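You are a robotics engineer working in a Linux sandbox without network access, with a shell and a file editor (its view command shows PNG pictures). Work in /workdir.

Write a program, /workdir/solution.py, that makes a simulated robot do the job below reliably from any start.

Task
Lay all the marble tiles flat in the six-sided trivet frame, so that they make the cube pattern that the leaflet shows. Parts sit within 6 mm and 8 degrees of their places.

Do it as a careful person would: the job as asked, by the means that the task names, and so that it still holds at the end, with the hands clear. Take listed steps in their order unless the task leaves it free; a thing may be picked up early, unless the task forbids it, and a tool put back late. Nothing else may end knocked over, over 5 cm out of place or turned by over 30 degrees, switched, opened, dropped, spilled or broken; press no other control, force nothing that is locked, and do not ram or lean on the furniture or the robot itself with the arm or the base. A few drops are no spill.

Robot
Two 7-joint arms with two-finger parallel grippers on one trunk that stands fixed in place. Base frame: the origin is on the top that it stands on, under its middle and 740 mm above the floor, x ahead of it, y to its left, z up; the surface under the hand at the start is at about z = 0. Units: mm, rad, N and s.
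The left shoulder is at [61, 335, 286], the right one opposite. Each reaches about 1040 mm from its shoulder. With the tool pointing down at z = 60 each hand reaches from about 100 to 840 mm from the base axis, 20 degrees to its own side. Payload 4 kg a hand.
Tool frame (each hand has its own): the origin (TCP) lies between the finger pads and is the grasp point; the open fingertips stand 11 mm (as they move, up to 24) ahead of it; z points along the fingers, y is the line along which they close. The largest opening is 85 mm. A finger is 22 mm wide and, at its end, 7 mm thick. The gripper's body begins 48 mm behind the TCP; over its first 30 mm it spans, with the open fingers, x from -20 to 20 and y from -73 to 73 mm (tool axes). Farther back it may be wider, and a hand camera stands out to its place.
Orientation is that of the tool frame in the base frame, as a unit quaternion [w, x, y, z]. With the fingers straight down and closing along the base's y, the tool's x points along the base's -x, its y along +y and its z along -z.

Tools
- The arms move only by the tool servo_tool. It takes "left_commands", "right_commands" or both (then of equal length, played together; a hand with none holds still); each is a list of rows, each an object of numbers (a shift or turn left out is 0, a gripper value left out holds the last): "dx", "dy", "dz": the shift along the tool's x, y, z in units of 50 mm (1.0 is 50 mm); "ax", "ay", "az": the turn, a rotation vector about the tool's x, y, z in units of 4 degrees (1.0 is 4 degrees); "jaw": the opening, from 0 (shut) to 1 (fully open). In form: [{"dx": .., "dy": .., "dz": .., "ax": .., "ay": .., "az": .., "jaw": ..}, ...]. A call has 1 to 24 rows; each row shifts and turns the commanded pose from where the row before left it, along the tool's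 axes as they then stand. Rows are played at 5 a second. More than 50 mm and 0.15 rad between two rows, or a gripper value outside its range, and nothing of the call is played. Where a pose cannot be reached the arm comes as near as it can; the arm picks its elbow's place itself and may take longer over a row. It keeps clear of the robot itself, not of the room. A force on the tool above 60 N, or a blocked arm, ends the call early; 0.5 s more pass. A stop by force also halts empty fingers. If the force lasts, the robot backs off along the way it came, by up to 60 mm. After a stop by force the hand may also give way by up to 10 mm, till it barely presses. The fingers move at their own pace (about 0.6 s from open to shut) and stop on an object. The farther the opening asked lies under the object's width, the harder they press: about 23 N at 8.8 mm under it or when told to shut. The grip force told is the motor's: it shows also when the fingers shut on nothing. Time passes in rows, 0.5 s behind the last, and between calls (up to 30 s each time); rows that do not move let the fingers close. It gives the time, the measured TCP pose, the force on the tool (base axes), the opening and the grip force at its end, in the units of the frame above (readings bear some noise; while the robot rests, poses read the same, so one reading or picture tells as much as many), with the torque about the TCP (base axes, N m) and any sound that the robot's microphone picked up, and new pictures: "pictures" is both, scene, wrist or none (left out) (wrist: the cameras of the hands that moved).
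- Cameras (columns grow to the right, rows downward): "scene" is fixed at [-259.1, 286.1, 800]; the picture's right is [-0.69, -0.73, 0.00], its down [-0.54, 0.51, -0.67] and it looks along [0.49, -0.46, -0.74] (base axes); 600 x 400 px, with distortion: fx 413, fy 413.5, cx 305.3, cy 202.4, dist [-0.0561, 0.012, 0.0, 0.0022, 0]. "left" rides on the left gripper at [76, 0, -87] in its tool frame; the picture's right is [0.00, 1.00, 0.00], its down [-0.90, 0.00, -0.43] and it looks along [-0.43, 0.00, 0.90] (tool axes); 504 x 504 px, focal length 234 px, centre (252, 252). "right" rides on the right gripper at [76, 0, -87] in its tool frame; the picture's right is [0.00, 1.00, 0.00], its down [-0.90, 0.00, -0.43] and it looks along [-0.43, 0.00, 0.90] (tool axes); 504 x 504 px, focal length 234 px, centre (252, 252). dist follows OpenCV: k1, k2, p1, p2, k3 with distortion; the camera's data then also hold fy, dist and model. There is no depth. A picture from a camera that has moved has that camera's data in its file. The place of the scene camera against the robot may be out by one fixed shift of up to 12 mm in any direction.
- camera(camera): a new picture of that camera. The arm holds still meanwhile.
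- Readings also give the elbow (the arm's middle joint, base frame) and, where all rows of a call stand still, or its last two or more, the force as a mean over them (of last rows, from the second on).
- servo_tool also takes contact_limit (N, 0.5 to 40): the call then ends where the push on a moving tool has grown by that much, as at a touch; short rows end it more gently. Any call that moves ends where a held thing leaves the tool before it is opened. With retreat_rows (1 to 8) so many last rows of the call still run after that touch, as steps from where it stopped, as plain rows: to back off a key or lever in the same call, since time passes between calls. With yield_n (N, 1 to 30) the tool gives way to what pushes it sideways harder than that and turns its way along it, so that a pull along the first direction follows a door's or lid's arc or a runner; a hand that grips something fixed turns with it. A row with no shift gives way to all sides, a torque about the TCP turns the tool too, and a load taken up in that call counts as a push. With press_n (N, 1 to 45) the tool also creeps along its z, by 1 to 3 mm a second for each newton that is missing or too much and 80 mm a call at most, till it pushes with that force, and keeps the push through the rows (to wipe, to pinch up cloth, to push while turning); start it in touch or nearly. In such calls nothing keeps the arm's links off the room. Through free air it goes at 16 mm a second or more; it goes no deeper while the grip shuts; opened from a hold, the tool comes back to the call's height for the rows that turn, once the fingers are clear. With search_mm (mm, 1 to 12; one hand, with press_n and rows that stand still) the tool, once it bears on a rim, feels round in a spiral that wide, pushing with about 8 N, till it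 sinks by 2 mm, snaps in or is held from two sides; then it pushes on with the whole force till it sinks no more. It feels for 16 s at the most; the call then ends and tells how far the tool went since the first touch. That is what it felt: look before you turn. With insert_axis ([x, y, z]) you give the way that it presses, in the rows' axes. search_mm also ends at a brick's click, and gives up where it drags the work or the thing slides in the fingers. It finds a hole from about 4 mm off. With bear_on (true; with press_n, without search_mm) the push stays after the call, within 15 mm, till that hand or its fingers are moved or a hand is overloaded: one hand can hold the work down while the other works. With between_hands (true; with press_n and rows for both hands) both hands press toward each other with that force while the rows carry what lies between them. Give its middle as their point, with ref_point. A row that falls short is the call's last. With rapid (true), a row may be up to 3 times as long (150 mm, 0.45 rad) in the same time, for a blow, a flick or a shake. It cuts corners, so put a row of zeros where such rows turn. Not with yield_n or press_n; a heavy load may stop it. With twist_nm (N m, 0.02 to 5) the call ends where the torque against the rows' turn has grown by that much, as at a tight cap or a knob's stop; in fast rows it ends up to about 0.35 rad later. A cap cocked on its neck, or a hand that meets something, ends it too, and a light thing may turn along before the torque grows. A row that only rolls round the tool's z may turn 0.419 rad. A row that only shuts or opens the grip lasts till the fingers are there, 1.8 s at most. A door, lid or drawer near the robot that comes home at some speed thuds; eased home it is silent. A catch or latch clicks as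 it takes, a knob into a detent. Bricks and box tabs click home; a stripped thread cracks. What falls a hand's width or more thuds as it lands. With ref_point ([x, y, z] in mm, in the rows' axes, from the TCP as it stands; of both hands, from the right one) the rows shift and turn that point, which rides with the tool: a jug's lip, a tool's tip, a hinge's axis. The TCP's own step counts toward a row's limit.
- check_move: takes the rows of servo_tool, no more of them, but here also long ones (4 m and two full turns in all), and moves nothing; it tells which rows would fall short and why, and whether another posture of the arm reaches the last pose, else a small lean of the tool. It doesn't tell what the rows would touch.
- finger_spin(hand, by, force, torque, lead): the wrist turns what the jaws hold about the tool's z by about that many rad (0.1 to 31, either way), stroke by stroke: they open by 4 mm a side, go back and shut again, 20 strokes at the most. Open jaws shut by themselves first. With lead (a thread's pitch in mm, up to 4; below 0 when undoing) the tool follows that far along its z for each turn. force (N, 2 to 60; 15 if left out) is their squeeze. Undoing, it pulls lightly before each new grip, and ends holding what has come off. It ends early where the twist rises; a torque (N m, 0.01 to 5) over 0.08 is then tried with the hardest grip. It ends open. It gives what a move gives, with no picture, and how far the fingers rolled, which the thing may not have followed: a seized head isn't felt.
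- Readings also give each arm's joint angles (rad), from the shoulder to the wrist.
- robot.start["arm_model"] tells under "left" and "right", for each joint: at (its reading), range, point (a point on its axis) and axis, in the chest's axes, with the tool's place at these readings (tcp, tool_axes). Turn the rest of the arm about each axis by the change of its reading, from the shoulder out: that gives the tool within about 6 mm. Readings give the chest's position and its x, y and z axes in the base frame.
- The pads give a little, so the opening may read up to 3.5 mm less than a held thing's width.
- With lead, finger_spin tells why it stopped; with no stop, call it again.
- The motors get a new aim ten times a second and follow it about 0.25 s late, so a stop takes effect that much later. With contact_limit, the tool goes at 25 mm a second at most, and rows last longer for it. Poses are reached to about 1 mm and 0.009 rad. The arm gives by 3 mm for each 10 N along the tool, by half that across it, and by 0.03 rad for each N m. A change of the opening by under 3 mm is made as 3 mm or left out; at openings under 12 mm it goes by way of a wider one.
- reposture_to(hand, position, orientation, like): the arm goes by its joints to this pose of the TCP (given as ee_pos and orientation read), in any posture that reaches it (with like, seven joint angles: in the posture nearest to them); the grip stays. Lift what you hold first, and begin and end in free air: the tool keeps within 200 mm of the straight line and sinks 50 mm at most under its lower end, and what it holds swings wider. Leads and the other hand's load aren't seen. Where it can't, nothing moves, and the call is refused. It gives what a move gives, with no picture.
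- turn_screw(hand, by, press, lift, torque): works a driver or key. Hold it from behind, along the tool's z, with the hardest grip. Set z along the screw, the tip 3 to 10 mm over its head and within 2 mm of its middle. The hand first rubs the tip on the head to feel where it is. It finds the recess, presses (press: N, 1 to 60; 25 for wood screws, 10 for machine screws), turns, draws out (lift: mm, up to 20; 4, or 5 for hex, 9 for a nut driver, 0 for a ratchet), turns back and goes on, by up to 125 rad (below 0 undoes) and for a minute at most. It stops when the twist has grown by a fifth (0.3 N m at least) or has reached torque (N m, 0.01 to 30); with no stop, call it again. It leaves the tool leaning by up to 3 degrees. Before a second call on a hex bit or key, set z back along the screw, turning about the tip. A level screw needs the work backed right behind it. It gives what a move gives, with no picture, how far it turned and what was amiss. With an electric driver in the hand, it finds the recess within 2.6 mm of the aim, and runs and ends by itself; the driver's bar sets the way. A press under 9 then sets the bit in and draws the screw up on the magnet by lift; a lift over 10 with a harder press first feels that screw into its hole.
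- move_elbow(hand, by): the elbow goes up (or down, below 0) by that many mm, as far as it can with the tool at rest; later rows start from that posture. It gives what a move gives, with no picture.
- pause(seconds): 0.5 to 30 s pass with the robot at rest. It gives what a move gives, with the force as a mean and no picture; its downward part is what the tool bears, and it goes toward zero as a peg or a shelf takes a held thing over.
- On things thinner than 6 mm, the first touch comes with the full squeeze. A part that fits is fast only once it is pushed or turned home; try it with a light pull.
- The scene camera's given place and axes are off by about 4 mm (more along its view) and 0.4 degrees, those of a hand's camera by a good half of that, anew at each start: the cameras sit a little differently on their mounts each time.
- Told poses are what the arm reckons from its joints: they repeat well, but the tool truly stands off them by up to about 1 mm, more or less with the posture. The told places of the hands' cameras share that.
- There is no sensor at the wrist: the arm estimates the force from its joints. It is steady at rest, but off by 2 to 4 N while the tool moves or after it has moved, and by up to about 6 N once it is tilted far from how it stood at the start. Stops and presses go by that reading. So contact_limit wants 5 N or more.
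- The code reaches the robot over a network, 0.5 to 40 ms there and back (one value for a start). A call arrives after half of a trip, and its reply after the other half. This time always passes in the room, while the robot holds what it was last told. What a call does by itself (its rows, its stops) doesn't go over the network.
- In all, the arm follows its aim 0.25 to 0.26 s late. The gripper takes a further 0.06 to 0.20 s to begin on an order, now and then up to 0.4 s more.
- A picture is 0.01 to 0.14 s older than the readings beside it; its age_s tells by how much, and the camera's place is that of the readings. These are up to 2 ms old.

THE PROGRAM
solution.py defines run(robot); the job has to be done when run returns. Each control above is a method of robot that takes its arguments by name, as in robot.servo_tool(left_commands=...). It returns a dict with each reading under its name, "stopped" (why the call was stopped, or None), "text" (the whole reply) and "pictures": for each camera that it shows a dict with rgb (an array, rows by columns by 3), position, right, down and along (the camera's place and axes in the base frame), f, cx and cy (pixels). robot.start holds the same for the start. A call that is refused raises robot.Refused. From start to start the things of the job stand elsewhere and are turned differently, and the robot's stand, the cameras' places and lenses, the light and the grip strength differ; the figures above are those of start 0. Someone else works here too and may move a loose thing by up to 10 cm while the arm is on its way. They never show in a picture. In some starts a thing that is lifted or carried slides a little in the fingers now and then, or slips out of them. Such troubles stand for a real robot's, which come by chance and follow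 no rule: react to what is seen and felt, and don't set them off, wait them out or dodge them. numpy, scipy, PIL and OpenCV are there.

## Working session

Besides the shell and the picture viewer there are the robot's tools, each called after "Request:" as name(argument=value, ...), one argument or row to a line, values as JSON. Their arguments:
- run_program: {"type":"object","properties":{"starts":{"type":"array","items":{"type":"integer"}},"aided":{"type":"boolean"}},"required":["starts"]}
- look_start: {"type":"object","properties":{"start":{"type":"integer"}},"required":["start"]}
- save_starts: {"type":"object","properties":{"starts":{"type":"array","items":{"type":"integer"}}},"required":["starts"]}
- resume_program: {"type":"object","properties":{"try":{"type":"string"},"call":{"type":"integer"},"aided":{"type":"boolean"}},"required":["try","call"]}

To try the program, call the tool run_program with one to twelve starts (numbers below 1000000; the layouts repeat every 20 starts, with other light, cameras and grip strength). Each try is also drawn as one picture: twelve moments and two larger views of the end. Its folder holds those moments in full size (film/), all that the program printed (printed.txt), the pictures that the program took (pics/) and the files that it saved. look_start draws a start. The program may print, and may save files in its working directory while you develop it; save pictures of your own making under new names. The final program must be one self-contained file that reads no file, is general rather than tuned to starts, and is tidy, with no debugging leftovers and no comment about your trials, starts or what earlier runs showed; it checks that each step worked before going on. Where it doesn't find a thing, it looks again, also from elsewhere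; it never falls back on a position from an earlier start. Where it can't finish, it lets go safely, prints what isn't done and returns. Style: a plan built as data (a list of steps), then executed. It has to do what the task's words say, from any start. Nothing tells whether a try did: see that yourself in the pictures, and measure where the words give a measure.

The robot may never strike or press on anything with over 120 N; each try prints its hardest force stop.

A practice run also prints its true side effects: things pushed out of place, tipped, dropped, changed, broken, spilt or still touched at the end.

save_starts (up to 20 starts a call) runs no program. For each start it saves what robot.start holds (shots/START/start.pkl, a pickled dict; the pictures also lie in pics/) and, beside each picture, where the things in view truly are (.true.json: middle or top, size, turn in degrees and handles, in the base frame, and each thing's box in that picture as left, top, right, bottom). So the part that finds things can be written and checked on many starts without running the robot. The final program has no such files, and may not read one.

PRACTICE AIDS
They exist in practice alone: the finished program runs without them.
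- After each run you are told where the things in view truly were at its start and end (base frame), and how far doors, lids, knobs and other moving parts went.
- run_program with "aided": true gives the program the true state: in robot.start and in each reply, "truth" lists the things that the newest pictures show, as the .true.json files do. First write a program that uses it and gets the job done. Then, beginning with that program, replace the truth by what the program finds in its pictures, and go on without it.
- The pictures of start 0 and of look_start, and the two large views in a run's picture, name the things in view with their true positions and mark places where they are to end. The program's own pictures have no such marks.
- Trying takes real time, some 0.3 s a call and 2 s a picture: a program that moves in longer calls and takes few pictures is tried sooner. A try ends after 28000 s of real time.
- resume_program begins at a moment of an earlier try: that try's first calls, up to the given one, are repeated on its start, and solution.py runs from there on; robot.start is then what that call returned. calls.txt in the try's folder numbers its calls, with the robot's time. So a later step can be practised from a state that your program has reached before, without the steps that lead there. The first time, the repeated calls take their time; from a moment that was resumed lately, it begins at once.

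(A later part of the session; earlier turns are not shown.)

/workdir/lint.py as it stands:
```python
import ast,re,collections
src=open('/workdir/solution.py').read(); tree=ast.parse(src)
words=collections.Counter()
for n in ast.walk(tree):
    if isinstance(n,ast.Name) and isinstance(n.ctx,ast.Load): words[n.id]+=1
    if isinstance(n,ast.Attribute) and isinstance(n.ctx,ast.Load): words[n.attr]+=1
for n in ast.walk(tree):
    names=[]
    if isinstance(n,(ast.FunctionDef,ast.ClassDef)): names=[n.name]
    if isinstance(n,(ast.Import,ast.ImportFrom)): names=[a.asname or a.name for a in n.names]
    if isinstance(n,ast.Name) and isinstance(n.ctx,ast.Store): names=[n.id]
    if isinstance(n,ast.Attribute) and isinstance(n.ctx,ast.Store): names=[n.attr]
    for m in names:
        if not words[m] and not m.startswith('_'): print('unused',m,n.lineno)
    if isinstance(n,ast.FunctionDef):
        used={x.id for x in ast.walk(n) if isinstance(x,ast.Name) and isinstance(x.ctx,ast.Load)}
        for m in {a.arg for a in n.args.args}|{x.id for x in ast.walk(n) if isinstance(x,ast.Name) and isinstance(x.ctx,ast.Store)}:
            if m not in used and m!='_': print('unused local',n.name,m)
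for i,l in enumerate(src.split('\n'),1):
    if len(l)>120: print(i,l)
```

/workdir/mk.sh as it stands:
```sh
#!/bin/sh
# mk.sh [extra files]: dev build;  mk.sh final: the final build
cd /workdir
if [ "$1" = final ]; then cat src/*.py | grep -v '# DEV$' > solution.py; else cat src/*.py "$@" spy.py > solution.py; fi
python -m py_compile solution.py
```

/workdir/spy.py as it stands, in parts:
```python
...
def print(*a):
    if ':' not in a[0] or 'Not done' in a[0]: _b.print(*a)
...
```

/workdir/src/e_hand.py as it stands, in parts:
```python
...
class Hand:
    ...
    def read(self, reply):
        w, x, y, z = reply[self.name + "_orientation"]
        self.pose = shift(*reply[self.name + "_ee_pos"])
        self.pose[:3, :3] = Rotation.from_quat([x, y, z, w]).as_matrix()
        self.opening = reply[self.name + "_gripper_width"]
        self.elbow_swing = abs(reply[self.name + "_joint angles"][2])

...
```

Request:
run_program(
  starts=[25,40,41,43,46,47,48,54,56,57],
  aided=true,
)

```text
start 25: the program ran to its end; ended at 778 s after 478 calls; force stops 0; side effects: none; picture: runs/015_start25/film.png
truly, at the start (base frame, mm): trivet frame middle [189.0, 75.0, 16.0], turned 178.0 degrees; white marble tile middle [245.0, 370.0, 17.0], turned -85.0 degrees; white marble tile middle [245.0, 260.0, 17.0], turned -86.0 degrees; white marble tile middle [320.0, 260.0, 17.0], turned -90.0 degrees; green marble tile middle [170.0, 370.0, 17.0], turned -93.0 degrees; green marble tile middle [166.0, -120.0, 17.0], turned -22.0 degrees; green marble tile middle [158.0, -233.0, 17.0], turned -83.0 degrees; green marble tile middle [332.0, 398.0, 17.0], turned 118.0 degrees; black marble tile middle [249.0, -183.0, 17.0], turned 83.0 degrees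; black marble tile middle [170.0, 260.0, 17.0], turned -89.0 degrees; black marble tile middle [343.0, -193.0, 17.0], turned -7.0 degrees; black marble tile middle [320.0, -100.0, 17.0], turned -86.0 degrees; trivet leaflet middle [533.0, 152.0, 133.0], turned -97.0 degrees; second tile board middle [245.0, -155.0, 4.0], turned -90.0 degrees; first tile board middle [245.0, 315.0, 4.0], turned -90.0 degrees
truly, at the end (base frame, mm): trivet frame middle [189.0, 75.0, 16.0], turned 178.0 degrees; white marble tile middle [193.0, 142.0, 23.0], turned -4.0 degrees; white marble tile middle [228.0, 73.0, 23.0], turned -2.0 degrees; white marble tile middle [149.0, 75.0, 23.0], turned 178.0 degrees; green marble tile middle [171.0, 108.0, 23.0], turned -64.0 degrees; green marble tile middle [249.0, 106.0, 23.0], turned -64.0 degrees; green marble tile middle [129.0, 43.0, 23.0], turned -62.0 degrees; green marble tile middle [207.0, 40.0, 23.0], turned 118.0 degrees; black marble tile middle [210.0, 107.0, 23.0], turned 58.0 degrees; black marble tile middle [132.0, 111.0, 23.0], turned -121.0 degrees; black marble tile middle [169.0, 42.0, 23.0], turned 58.0 degrees; black marble tile middle [245.0, 39.0, 23.0], turned -122.0 degrees; first tile board middle [245.0, 315.0, 4.0], turned -90.0 degrees; second tile board middle [245.0, -155.0, 4.0], turned -90.0 degrees
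All tiles lie in the frame in the cube pattern.

start 40: the program ran to its end; ended at 640 s after 403 calls; force stops 0; side effects: none; picture: runs/015_start40/film.png
truly, at the start (base frame, mm): trivet frame middle [260.0, -60.0, 16.0], turned -94.0 degrees; white marble tile middle [244.0, 216.0, 17.0], turned -86.0 degrees; white marble tile middle [244.0, 106.0, 17.0], turned -86.0 degrees; white marble tile middle [319.0, 106.0, 17.0], turned -90.0 degrees; green marble tile middle [165.0, 246.0, 17.0], turned -84.0 degrees; green marble tile middle [184.0, -416.0, 17.0], turned -132.0 degrees; green marble tile middle [164.0, -333.0, 17.0], turned 10.0 degrees; green marble tile middle [333.0, 237.0, 17.0], turned 43.0 degrees; black marble tile middle [286.0, -403.0, 17.0], turned -16.0 degrees; black marble tile middle [155.0, 124.0, 17.0], turned -14.0 degrees; black marble tile middle [141.0, -218.0, 17.0], turned -56.0 degrees; black marble tile middle [320.0, -250.0, 17.0], turned -86.0 degrees; trivet leaflet middle [527.0, -88.0, 133.0], turned -79.0 degrees; second tile board middle [245.0, -305.0, 4.0], turned -90.0 degrees; first tile board middle [244.0, 161.0, 4.0], turned -90.0 degrees
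truly, at the end (base frame, mm): trivet frame middle [260.0, -60.0, 16.0], turned -94.0 degrees; white marble tile middle [259.0, -99.0, 23.0], turned -94.0 degrees; white marble tile middle [193.0, -56.0, 23.0], turned -93.0 degrees; white marble tile middle [264.0, -23.0, 23.0], turned -95.0 degrees; green marble tile middle [227.0, -77.0, 23.0], turned 25.0 degrees; green marble tile middle [231.0, -1.0, 23.0], turned -155.0 degrees; green marble tile middle [290.0, -121.0, 23.0], turned 26.0 degrees; green marble tile middle [296.0, -44.0, 23.0], turned 25.0 degrees; black marble tile middle [293.0, -82.0, 23.0], turned -34.0 degrees; black marble tile middle [228.0, -38.0, 23.0], turned -35.0 degrees; black marble tile middle [224.0, -117.0, 23.0], turned -34.0 degrees; black marble tile middle [298.0, -5.0, 23.0], turned -34.0 degrees; second tile board middle [245.0, -305.0, 4.0], turned -90.0 degrees; first tile board middle [244.0, 161.0, 4.0], turned -90.0 degrees
All tiles lie in the frame in the cube pattern.

start 41: the program ran to its end; ended at 620 s after 386 calls; force stops 0; side effects: none; picture: runs/015_start41/film.png
truly, at the start (base frame, mm): trivet frame middle [295.0, 25.0, 16.0], turned -91.0 degrees; white marble tile middle [295.0, 320.0, 17.0], turned -85.0 degrees; white marble tile middle [295.0, 210.0, 17.0], turned -86.0 degrees; white marble tile middle [356.0, 201.0, 17.0], turned -89.0 degrees; green marble tile middle [220.0, 320.0, 17.0], turned -93.0 degrees; green marble tile middle [268.0, -180.0, 17.0], turned 76.0 degrees; green marble tile middle [185.0, -292.0, 17.0], turned -164.0 degrees; green marble tile middle [393.0, 308.0, 17.0], turned -173.0 degrees; black marble tile middle [290.0,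 -303.0, 17.0], turned 75.0 degrees; black marble tile middle [186.0, 187.0, 17.0], turned 13.0 degrees; black marble tile middle [351.0, -166.0, 17.0], turned -42.0 degrees; black marble tile middle [385.0, -253.0, 17.0], turned -11.0 degrees; trivet leaflet middle [558.0, 108.0, 133.0], turned -86.0 degrees; second tile board middle [295.0, -205.0, 4.0], turned -90.0 degrees; first tile board middle [295.0, 265.0, 4.0], turned -90.0 degrees
truly, at the end (base frame, mm): trivet frame middle [295.0, 25.0, 16.0], turned -91.0 degrees; white marble tile middle [228.0, 27.0, 23.0], turned -91.0 degrees; white marble tile middle [297.0, 64.0, 23.0], turned -92.0 degrees; white marble tile middle [295.0, -13.0, 23.0], turned -91.0 degrees; green marble tile middle [262.0, 7.0, 23.0], turned -151.0 degrees; green marble tile middle [329.0, 43.0, 23.0], turned 28.0 degrees; green marble tile middle [264.0, 83.0, 23.0], turned -151.0 degrees; green marble tile middle [327.0, -33.0, 23.0], turned -152.0 degrees; black marble tile middle [262.0, 45.0, 23.0], turned 149.0 degrees; black marble tile middle [328.0, 5.0, 23.0], turned -31.0 degrees; black marble tile middle [330.0, 83.0, 23.0], turned -32.0 degrees; black marble tile middle [261.0, -32.0, 23.0], turned -31.0 degrees; first tile board middle [295.0, 265.0, 4.0], turned -90.0 degrees; second tile board middle [295.0, -205.0, 4.0], turned -90.0 degrees
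All tiles lie in the frame in the cube pattern.

start 43: the program ran to its end; ended at 705 s after 417 calls; force stops 0; side effects: none; picture: runs/015_start43/film.png
truly, at the start (base frame, mm): trivet frame middle [201.0, 24.0, 16.0], turned 83.0 degrees; white marble tile middle [245.0, 320.0, 17.0], turned -85.0 degrees; white marble tile middle [245.0, 210.0, 17.0], turned -86.0 degrees; white marble tile middle [320.0, 210.0, 17.0], turned -90.0 degrees; green marble tile middle [170.0, 320.0, 17.0], turned -93.0 degrees; green marble tile middle [137.0, -144.0, 17.0], turned -102.0 degrees; green marble tile middle [172.0, -308.0, 17.0], turned 14.0 degrees; green marble tile middle [338.0, 359.0, 17.0], turned -20.0 degrees; black marble tile middle [266.0, -282.0, 17.0], turned 77.0 degrees; black marble tile middle [129.0, 211.0, 17.0], turned -162.0 degrees; black marble tile middle [245.0, -150.0, 17.0], turned -83.0 degrees; black marble tile middle [164.0, -232.0, 17.0], turned 172.0 degrees; trivet leaflet middle [503.0, 26.0, 133.0], turned -88.0 degrees; first tile board middle [245.0, 265.0, 4.0], turned -90.0 degrees; second tile board middle [245.0, -205.0, 4.0], turned -90.0 degrees
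truly, at the end (base frame, mm): trivet frame middle [201.0, 24.0, 16.0], turned 82.0 degrees; white marble tile middle [267.0, 13.0, 23.0], turned -97.0 degrees; white marble tile middle [195.0, -15.0, 23.0], turned -99.0 degrees; white marble tile middle [205.0, 62.0, 23.0], turned -97.0 degrees; green marble tile middle [236.0, 38.0, 23.0], turned 22.0 degrees; green marble tile middle [226.0, -38.0, 23.0], turned -160.0 degrees; green marble tile middle [175.0, 86.0, 23.0], turned 22.0 degrees; green marble tile middle [165.0, 8.0, 23.0], turned 21.0 degrees; black marble tile middle [160.0, -31.0, 23.0], turned 142.0 degrees; black marble tile middle [242.0, 76.0, 23.0], turned 143.0 degrees; black marble tile middle [230.0, 0.0, 23.0], turned -38.0 degrees; black marble tile middle [171.0, 47.0, 23.0], turned 143.0 degrees; first tile board middle [245.0, 265.0, 4.0], turned -90.0 degrees; second tile board middle [245.0, -205.0, 4.0], turned -90.0 degrees
All tiles lie in the frame in the cube pattern.

start 46: the program ran to its end; ended at 628 s after 402 calls; force stops 0; side effects: none; picture: runs/015_start46/film.png
truly, at the start (base frame, mm): trivet frame middle [283.0, -11.0, 16.0], turned -87.0 degrees; white marble tile middle [292.0, 275.0, 17.0], turned -87.0 degrees; white marble tile middle [290.0, 165.0, 17.0], turned -87.0 degrees; white marble tile middle [365.0, 163.0, 17.0], turned -92.0 degrees; green marble tile middle [214.0, 303.0, 17.0], turned -45.0 degrees; green marble tile middle [220.0, -200.0, 17.0], turned -93.0 degrees; green marble tile middle [191.0, -305.0, 17.0], turned 107.0 degrees; green marble tile middle [358.0, 327.0, 17.0], turned 82.0 degrees; black marble tile middle [374.0, -200.0, 17.0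], turned 22.0 degrees; black marble tile middle [218.0, 148.0, 17.0], turned -102.0 degrees; black marble tile middle [289.0, -167.0, 17.0], turned 88.0 degrees; black marble tile middle [355.0, -311.0, 17.0], turned -89.0 degrees; first tile board middle [291.0, 220.0, 4.0], turned -91.0 degrees; trivet leaflet middle [552.0, 10.0, 133.0], turned -89.0 degrees; second tile board middle [295.0, -255.0, 4.0], turned -90.0 degrees
truly, at the end (base frame, mm): trivet frame middle [283.0, -11.0, 16.0], turned -87.0 degrees; white marble tile middle [215.0, -14.0, 23.0], turned -86.0 degrees; white marble tile middle [281.0, 28.0, 23.0], turned -88.0 degrees; white marble tile middle [285.0, -48.0, 23.0], turned -87.0 degrees; green marble tile middle [246.0, 46.0, 23.0], turned 34.0 degrees; green marble tile middle [318.0, -68.0, 23.0], turned -148.0 degrees; green marble tile middle [250.0, -31.0, 23.0], turned 33.0 degrees; green marble tile middle [315.0, 10.0, 23.0], turned 33.0 degrees; black marble tile middle [317.0, -28.0, 23.0], turned 153.0 degrees; black marble tile middle [249.0, 7.0, 23.0], turned 153.0 degrees; black marble tile middle [314.0, 49.0, 23.0], turned 152.0 degrees; black marble tile middle [253.0, -69.0, 23.0], turned -27.0 degrees; second tile board middle [295.0, -255.0, 4.0], turned -90.0 degrees; first tile board middle [291.0, 220.0, 4.0], turned -91.0 degrees
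All tiles lie in the frame in the cube pattern.

start 47: the program ran to its end; ended at 651 s after 436 calls; force stops 0; side effects: none; picture: runs/015_start47/film.png
truly, at the start (base frame, mm): trivet frame middle [344.0, -58.0, 16.0], turned -90.0 degrees; white marble tile middle [349.0, 275.0, 17.0], turned 101.0 degrees; white marble tile middle [335.0, 106.0, 17.0], turned 89.0 degrees; white marble tile middle [420.0, 110.0, 17.0], turned -90.0 degrees; green marble tile middle [269.0, 258.0, 17.0], turned 102.0 degrees; green marble tile middle [437.0, -357.0, 17.0], turned 158.0 degrees; green marble tile middle [260.0, -372.0, 17.0], turned -95.0 degrees; green marble tile middle [436.0, 242.0, 17.0], turned -37.0 degrees; black marble tile middle [335.0, -374.0, 17.0], turned -91.0 degrees; black marble tile middle [250.0, 77.0, 17.0], turned -26.0 degrees; black marble tile middle [265.0, -232.0, 17.0], turned 127.0 degrees; black marble tile middle [425.0, -260.0, 17.0], turned -87.0 degrees; trivet leaflet middle [581.0, -74.0, 133.0], turned -91.0 degrees; first tile board middle [345.0, 165.0, 4.0], turned -90.0 degrees; second tile board middle [336.0, -319.0, 4.0], turned -91.0 degrees
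truly, at the end (base frame, mm): trivet frame middle [344.0, -58.0, 16.0], turned -90.0 degrees; white marble tile middle [277.0, -59.0, 23.0], turned 89.0 degrees; white marble tile middle [344.0, -19.0, 23.0], turned 90.0 degrees; white marble tile middle [345.0, -96.0, 23.0], turned -90.0 degrees; green marble tile middle [310.0, 0.0, 23.0], turned 30.0 degrees; green marble tile middle [378.0, -116.0, 23.0], turned -150.0 degrees; green marble tile middle [311.0, -77.0, 23.0], turned 29.0 degrees; green marble tile middle [378.0, -38.0, 23.0], turned 30.0 degrees; black marble tile middle [378.0, -77.0, 23.0], turned -30.0 degrees; black marble tile middle [310.0, -39.0, 23.0], turned -30.0 degrees; black marble tile middle [310.0, -116.0, 23.0], turned 150.0 degrees; black marble tile middle [377.0, 0.0, 23.0], turned -30.0 degrees; second tile board middle [336.0, -319.0, 4.0], turned -91.0 degrees; first tile board middle [345.0, 165.0, 4.0], turned -90.0 degrees
All tiles lie in the frame in the cube pattern.

start 48: the program ran to its end; ended at 747 s after 444 calls; force stops 0; side effects: none; picture: runs/015_start48/film.png
truly, at the start (base frame, mm): trivet frame middle [245.0, 42.0, 16.0], turned 96.0 degrees; white marble tile middle [295.0, 320.0, 17.0], turned -85.0 degrees; white marble tile middle [295.0, 210.0, 17.0], turned -86.0 degrees; white marble tile middle [370.0, 210.0, 17.0], turned -90.0 degrees; green marble tile middle [220.0, 320.0, 17.0], turned -93.0 degrees; green marble tile middle [199.0, -146.0, 17.0], turned -86.0 degrees; green marble tile middle [204.0, -239.0, 17.0], turned 16.0 degrees; green marble tile middle [391.0, 314.0, 17.0], turned 49.0 degrees; black marble tile middle [287.0, -246.0,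 17.0], turned -83.0 degrees; black marble tile middle [220.0, 210.0, 17.0], turned -89.0 degrees; black marble tile middle [344.0, -116.0, 17.0], turned 69.0 degrees; black marble tile middle [364.0, -240.0, 17.0], turned 38.0 degrees; second tile board middle [280.0, -192.0, 4.0], turned -83.0 degrees; trivet leaflet middle [602.0, 119.0, 133.0], turned -84.0 degrees; first tile board middle [295.0, 265.0, 4.0], turned -90.0 degrees
truly, at the end (base frame, mm): trivet frame middle [245.0, 42.0, 16.0], turned 96.0 degrees; white marble tile middle [240.0, 80.0, 23.0], turned -85.0 degrees; white marble tile middle [249.0, 4.0, 23.0], turned -84.0 degrees; white marble tile middle [312.0, 50.0, 23.0], turned -84.0 degrees; green marble tile middle [284.0, -13.0, 23.0], turned -143.0 degrees; green marble tile middle [276.0, 65.0, 23.0], turned 36.0 degrees; green marble tile middle [206.0, 98.0, 23.0], turned 36.0 degrees; green marble tile middle [214.0, 19.0, 23.0], turned 36.0 degrees; black marble tile middle [280.0, 25.0, 23.0], turned -24.0 degrees; black marble tile middle [210.0, 57.0, 23.0], turned -25.0 degrees; black marble tile middle [274.0, 103.0, 23.0], turned -24.0 degrees; black marble tile middle [219.0, -19.0, 23.0], turned -24.0 degrees; first tile board middle [295.0, 265.0, 4.0], turned -90.0 degrees; second tile board middle [280.0, -192.0, 4.0], turned -83.0 degrees
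All tiles lie in the frame in the cube pattern.

start 54: the program ran to its end; ended at 702 s after 424 calls; force stops 0; side effects: none; picture: runs/015_start54/film.png
truly, at the start (base frame, mm): trivet frame middle [236.0, 82.0, 16.0], turned -101.0 degrees; white marble tile middle [245.0, 370.0, 17.0], turned -85.0 degrees; white marble tile middle [245.0, 260.0, 17.0], turned -86.0 degrees; white marble tile middle [320.0, 260.0, 17.0], turned -90.0 degrees; green marble tile middle [170.0, 370.0, 17.0], turned -93.0 degrees; green marble tile middle [170.0, -100.0, 17.0], turned -93.0 degrees; green marble tile middle [141.0, -259.0, 17.0], turned -12.0 degrees; green marble tile middle [320.0, 370.0, 17.0], turned -91.0 degrees; black marble tile middle [320.0, -232.0, 17.0], turned -69.0 degrees; black marble tile middle [147.0, 279.0, 17.0], turned 79.0 degrees; black marble tile middle [245.0, -100.0, 17.0], turned -83.0 degrees; black marble tile middle [320.0, -100.0, 17.0], turned -86.0 degrees; trivet leaflet middle [499.0, 107.0, 133.0], turned -90.0 degrees; second tile board middle [245.0, -155.0, 4.0], turned -90.0 degrees; first tile board middle [245.0, 315.0, 4.0], turned -90.0 degrees
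truly, at the end (base frame, mm): trivet frame middle [236.0, 82.0, 16.0], turned -101.0 degrees; white marble tile middle [170.0, 95.0, 23.0], turned 78.0 degrees; white marble tile middle [244.0, 120.0, 23.0], turned -102.0 degrees; white marble tile middle [229.0, 44.0, 23.0], turned -101.0 degrees; green marble tile middle [200.0, 70.0, 23.0], turned -161.0 degrees; green marble tile middle [257.0, 19.0, 23.0], turned 19.0 degrees; green marble tile middle [213.0, 146.0, 23.0], turned -160.0 degrees; green marble tile middle [273.0, 95.0, 23.0], turned -161.0 degrees; black marble tile middle [266.0, 57.0, 23.0], turned -42.0 degrees; black marble tile middle [192.0, 32.0, 23.0], turned 139.0 degrees; black marble tile middle [207.0, 108.0, 23.0], turned -41.0 degrees; black marble tile middle [281.0, 132.0, 23.0], turned -41.0 degrees; first tile board middle [245.0, 315.0, 4.0], turned -90.0 degrees; second tile board middle [245.0, -155.0, 4.0], turned -90.0 degrees
All tiles lie in the frame in the cube pattern.

start 56: the program ran to its end; ended at 842 s after 512 calls; force stops 0; side effects: none; picture: runs/015_start56/film.png
truly, at the start (base frame, mm): trivet frame middle [227.0, 93.0, 16.0], turned -90.0 degrees; white marble tile middle [236.0, 367.0, 17.0], turned -85.0 degrees; white marble tile middle [236.0, 257.0, 17.0], turned -86.0 degrees; white marble tile middle [309.0, 242.0, 17.0], turned -103.0 degrees; green marble tile middle [161.0, 367.0, 17.0], turned -93.0 degrees; green marble tile middle [133.0, -93.0, 17.0], turned 122.0 degrees; green marble tile middle [320.0, -250.0, 17.0], turned -5.0 degrees; green marble tile middle [335.0, 388.0, 17.0], turned -30.0 degrees; black marble tile middle [159.0, -194.0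, 17.0], turned 89.0 degrees; black marble tile middle [161.0, 257.0, 17.0], turned -89.0 degrees; black marble tile middle [242.0, -115.0, 17.0], turned -63.0 degrees; black marble tile middle [320.0, -100.0, 17.0], turned -86.0 degrees; trivet leaflet middle [536.0, 118.0, 133.0], turned -101.0 degrees; second tile board middle [245.0, -155.0, 4.0], turned -90.0 degrees; first tile board middle [236.0, 312.0, 4.0], turned -90.0 degrees
truly, at the end (base frame, mm): trivet frame middle [227.0, 93.0, 16.0], turned -90.0 degrees; white marble tile middle [159.0, 94.0, 23.0], turned -90.0 degrees; white marble tile middle [227.0, 55.0, 23.0], turned -90.0 degrees; white marble tile middle [228.0, 132.0, 23.0], turned -89.0 degrees; green marble tile middle [193.0, 150.0, 23.0], turned -150.0 degrees; green marble tile middle [193.0, 74.0, 23.0], turned 30.0 degrees; green marble tile middle [260.0, 112.0, 23.0], turned 30.0 degrees; green marble tile middle [260.0, 36.0, 23.0], turned 31.0 degrees; black marble tile middle [194.0, 112.0, 23.0], turned 150.0 degrees; black marble tile middle [193.0, 35.0, 23.0], turned -29.0 degrees; black marble tile middle [261.0, 74.0, 23.0], turned -30.0 degrees; black marble tile middle [260.0, 151.0, 23.0], turned -30.0 degrees; first tile board middle [236.0, 312.0, 4.0], turned -90.0 degrees; second tile board middle [245.0, -155.0, 4.0], turned -90.0 degrees
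All tiles lie in the frame in the cube pattern.

start 57: the program ran to its end; ended at 645 s after 411 calls; force stops 0; side effects: none; picture: runs/015_start57/film.png
truly, at the start (base frame, mm): trivet frame middle [364.0, -24.0, 16.0], turned -90.0 degrees; white marble tile middle [345.0, 270.0, 17.0], turned -85.0 degrees; white marble tile middle [345.0, 160.0, 17.0], turned -86.0 degrees; white marble tile middle [420.0, 160.0, 17.0], turned -90.0 degrees; green marble tile middle [270.0, 270.0, 17.0], turned -93.0 degrees; green marble tile middle [254.0, -177.0, 17.0], turned 52.0 degrees; green marble tile middle [301.0, -271.0, 17.0], turned -9.0 degrees; green marble tile middle [441.0, 315.0, 17.0], turned 45.0 degrees; black marble tile middle [416.0, -338.0, 17.0], turned 127.0 degrees; black marble tile middle [270.0, 160.0, 17.0], turned -89.0 degrees; black marble tile middle [346.0, -186.0, 17.0], turned -84.0 degrees; black marble tile middle [429.0, -177.0, 17.0], turned -66.0 degrees; first tile board middle [345.0, 215.0, 4.0], turned -90.0 degrees; second tile board middle [345.0, -241.0, 4.0], turned -91.0 degrees; trivet leaflet middle [665.0, 67.0, 133.0], turned -87.0 degrees
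truly, at the end (base frame, mm): trivet frame middle [364.0, -24.0, 16.0], turned -90.0 degrees; white marble tile middle [296.0, -23.0, 23.0], turned -91.0 degrees; white marble tile middle [365.0, 15.0, 23.0], turned -90.0 degrees; white marble tile middle [364.0, -62.0, 23.0], turned -90.0 degrees; green marble tile middle [330.0, 34.0, 23.0], turned -150.0 degrees; green marble tile middle [331.0, -43.0, 23.0], turned 29.0 degrees; green marble tile middle [397.0, -83.0, 23.0], turned 30.0 degrees; green marble tile middle [397.0, -5.0, 23.0], turned 30.0 degrees; black marble tile middle [329.0, -82.0, 23.0], turned 149.0 degrees; black marble tile middle [331.0, -4.0, 23.0], turned 150.0 degrees; black marble tile middle [397.0, -43.0, 23.0], turned -30.0 degrees; black marble tile middle [397.0, 35.0, 23.0], turned -30.0 degrees; second tile board middle [345.0, -241.0, 4.0], turned -91.0 degrees; first tile board middle [345.0, 215.0, 4.0], turned -90.0 degrees
All tiles lie in the frame in the cube pattern.
```

```bash
cd /workdir; python ev.py 015 5 | cut -c1-260; grep -hE "^   #[0-9]+ [lr] " runs/015*/log.txt | sed -E 's/.*\] [0-9.]+s//' | grep -v '^ *$' | sed -E 's/[0-9.]+/N/g' | cut -c1-130 | sort | uniq -c | sort -rn | head
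```

```text
015_start25 |inj |11 |slips |0 |  [149]b1,1: push push P INJ P  |  [550]g1,-1: P put P INJ push P70 put P 
015_start40 |inj |9 |slips |1 |  [169]b1,1: P !gone P  |  [416]g-3,-1: P INJ push P42 put slip P  |  [539]g1,-1: P INJ P51 put P 
015_start41 |inj |11 |slips |0 |  [565]b3,-1: P14 INJ P 
015_start43 |inj |10 |slips |2 |  [52]b-3,1: P INJ P slip P  |  [141]g-1,1: P slip P INJ P  |  [419]w2,0: P7 INJ  |  [458]b-1,-1: P16  |  [482]g-3,-1: P INJ P14 !width 
015_start46 |inj |11 |slips |0 |  [563]b3,-1: P90 put INJ P89 put P 
015_start47 |inj |9 |slips |2 |  [108]g-1,1: P INJ P slip P  |  [276]w-2,0: P INJ P13 slip P11  |  [557]b3,-1: P89 !go P89 !go P89 put P INJ P 
015_start48 |inj |10 |slips |0 |  [188]g3,1: P INJ survey P2 survey  |  [554]g1,-1: P17 put P1 INJ P  |  [631]b3,-1: P14 INJ P  |  [691]w0,-2: P13 INJ P
015_start54 |inj |9 |slips |0 |  [294]w2,0: P11 INJ P  |  [356]b-1,-1: P13 INJ P14  |  [485]g1,-1: P put INJ P43 put P  |  [582]b3,-1: P put P  |  [631]w0,-2: P INJ P88 put P
015_start56 |inj |9 |slips |2 |  [143]b1,1: push push P  |  [213]g3,1: P INJ P90 put P  |  [306]w-2,0: P INJ P slip P  |  [487]g-3,-1: P INJ P put slip P  |  [586]g1,-1: P89 put P INJ P90 put P 
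015_start57 |inj |10 |slips |1 |  [56]b-3,1: P INJ P41 slip P16  |  [200]b1,1: P INJ P59 !go P63 put P 
      9  stopped in row N (left hand): the held thing left the tool; the commanded pose is now the measured one
      9  stopped in row N (left hand): the force on the tool changed by as much as was asked; the commanded pose now lies on the row's lin
      6  stopped in row N (right hand): the held thing left the tool; the commanded pose is now the measured one
      6  stopped in row N (right hand): the force on the tool changed by as much as was asked; the commanded pose now lies on the row's li
      2  right hand out of reach, approached as far as the arm can: row N (row N: joint N, N at its end (N is at the shoulder); short by N
```

```bash
cd /workdir && for r in 47 57; do grep -n -B3 "was sent" runs/015_start$r/log.txt | cut -c1-330 | sed -E 's/ +/ /g'; done; python - <<'E'
import re,glob,numpy as np
F=[(np.linalg.norm(eval(m[1])),f) for f in glob.glob('/workdir/runs/01[345]*/log.txt') for m in re.finditer(r' F (\[.*?\])',open(f).read())]
print(sorted(F)[-3:])
E
```

```text
566- confirm [-1.1 -0.3 -0.7 0.6 0.8 -0.9] 0.91
567- #317 l 478.9 [314.8, -162.3, 60.6] F [1.2, 2.4, 0.0] w 47.9 J [ 0.7 0.9 -0.3 1.6 -0.5 0.7 0.2] 1.0s
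568- #318 l 480.6 [309.4, -168.6, 48.7] F [0.8, -1.4, -0.1] w 47.6 J [ 0.7 0.9 -0.3 1.6 -0.5 0.7 0.3] 1.5s stopped in row 6 (left hand): the force on the tool changed by as much as was asked; the commanded pose now lies on the row's line, as far along as the tool got
569:MISHAP lay tile 10 (black) the left hand didn't get where it was sent
--
588- confirm [-0.7 0.2 -1.6 -0.2 -0.2 -0.1] 0.89
589- #331 l 496.5 [315.1, -161.1, 59.8] F [1.3, 1.7, -0.5] w 47.9 J [ 0.6 0.9 -0.3 1.6 -0.4 0.7 0.2] 0.7s
590- #332 l 497.8 [313.3, -164.2, 54.7] F [1.9, 0.2, -0.5] w 47.9 J [ 0.6 0.9 -0.3 1.6 -0.4 0.7 0.2] 1.1s stopped in row 4 (left hand): the force on the tool changed by as much as was asked; the commanded pose now lies on the row's line, as far along as the tool got
591:MISHAP lay tile 10 (black) the left hand didn't get where it was sent
235- confirm [ 0.3 0.9 -0.3 -1.1 0.1 0. ] 0.82
236- #130 r 233.2 [382.8, -140.4, 59.8] F [0.2, -0.6, 1.3] w 54.0 J [-0.6 1.1 -1.2 2.5 -0.9 -0.6 -0.4] 0.9s
237- #131 r 235.0 [395.9, -134.9, 52.7] F [0.8, -1.9, 0.9] w 54.0 J [-0.6 1.1 -1.2 2.5 -0.9 -0.6 -0.3] 1.6s stopped in row 4 (right hand): the force on the tool changed by as much as was asked; the commanded pose now lies on the row's line, as far along as the tool got
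238:MISHAP lay tile 3 (black) the right hand didn't get where it was sent
[(np.float64(5.595533933415113), '/workdir/runs/015_start56/log.txt'), (np.float64(5.644466316668034), '/workdir/runs/014_start36/log.txt'), (np.float64(6.64529909033446), '/workdir/runs/014_start35/log.txt')]
```

```bash
cd /workdir && ./mk.sh final && python lint.py; grep -nE "DEV|note\(|STATE|truth|truly\(|open\(|pickle" solution.py; wc -l solution.py; md5sum solution.py; cp solution.py final_v1.txt; ls runs/015_start57; rm -f runs/009*/log.pkl runs/010*/log.pkl
```

```text
1483 solution.py
764a50b5a0e61d26e55023431f3d343c  solution.py
calls.txt
film
film.png
log.pkl
log.txt
pics
printed.txt
solution.py
```

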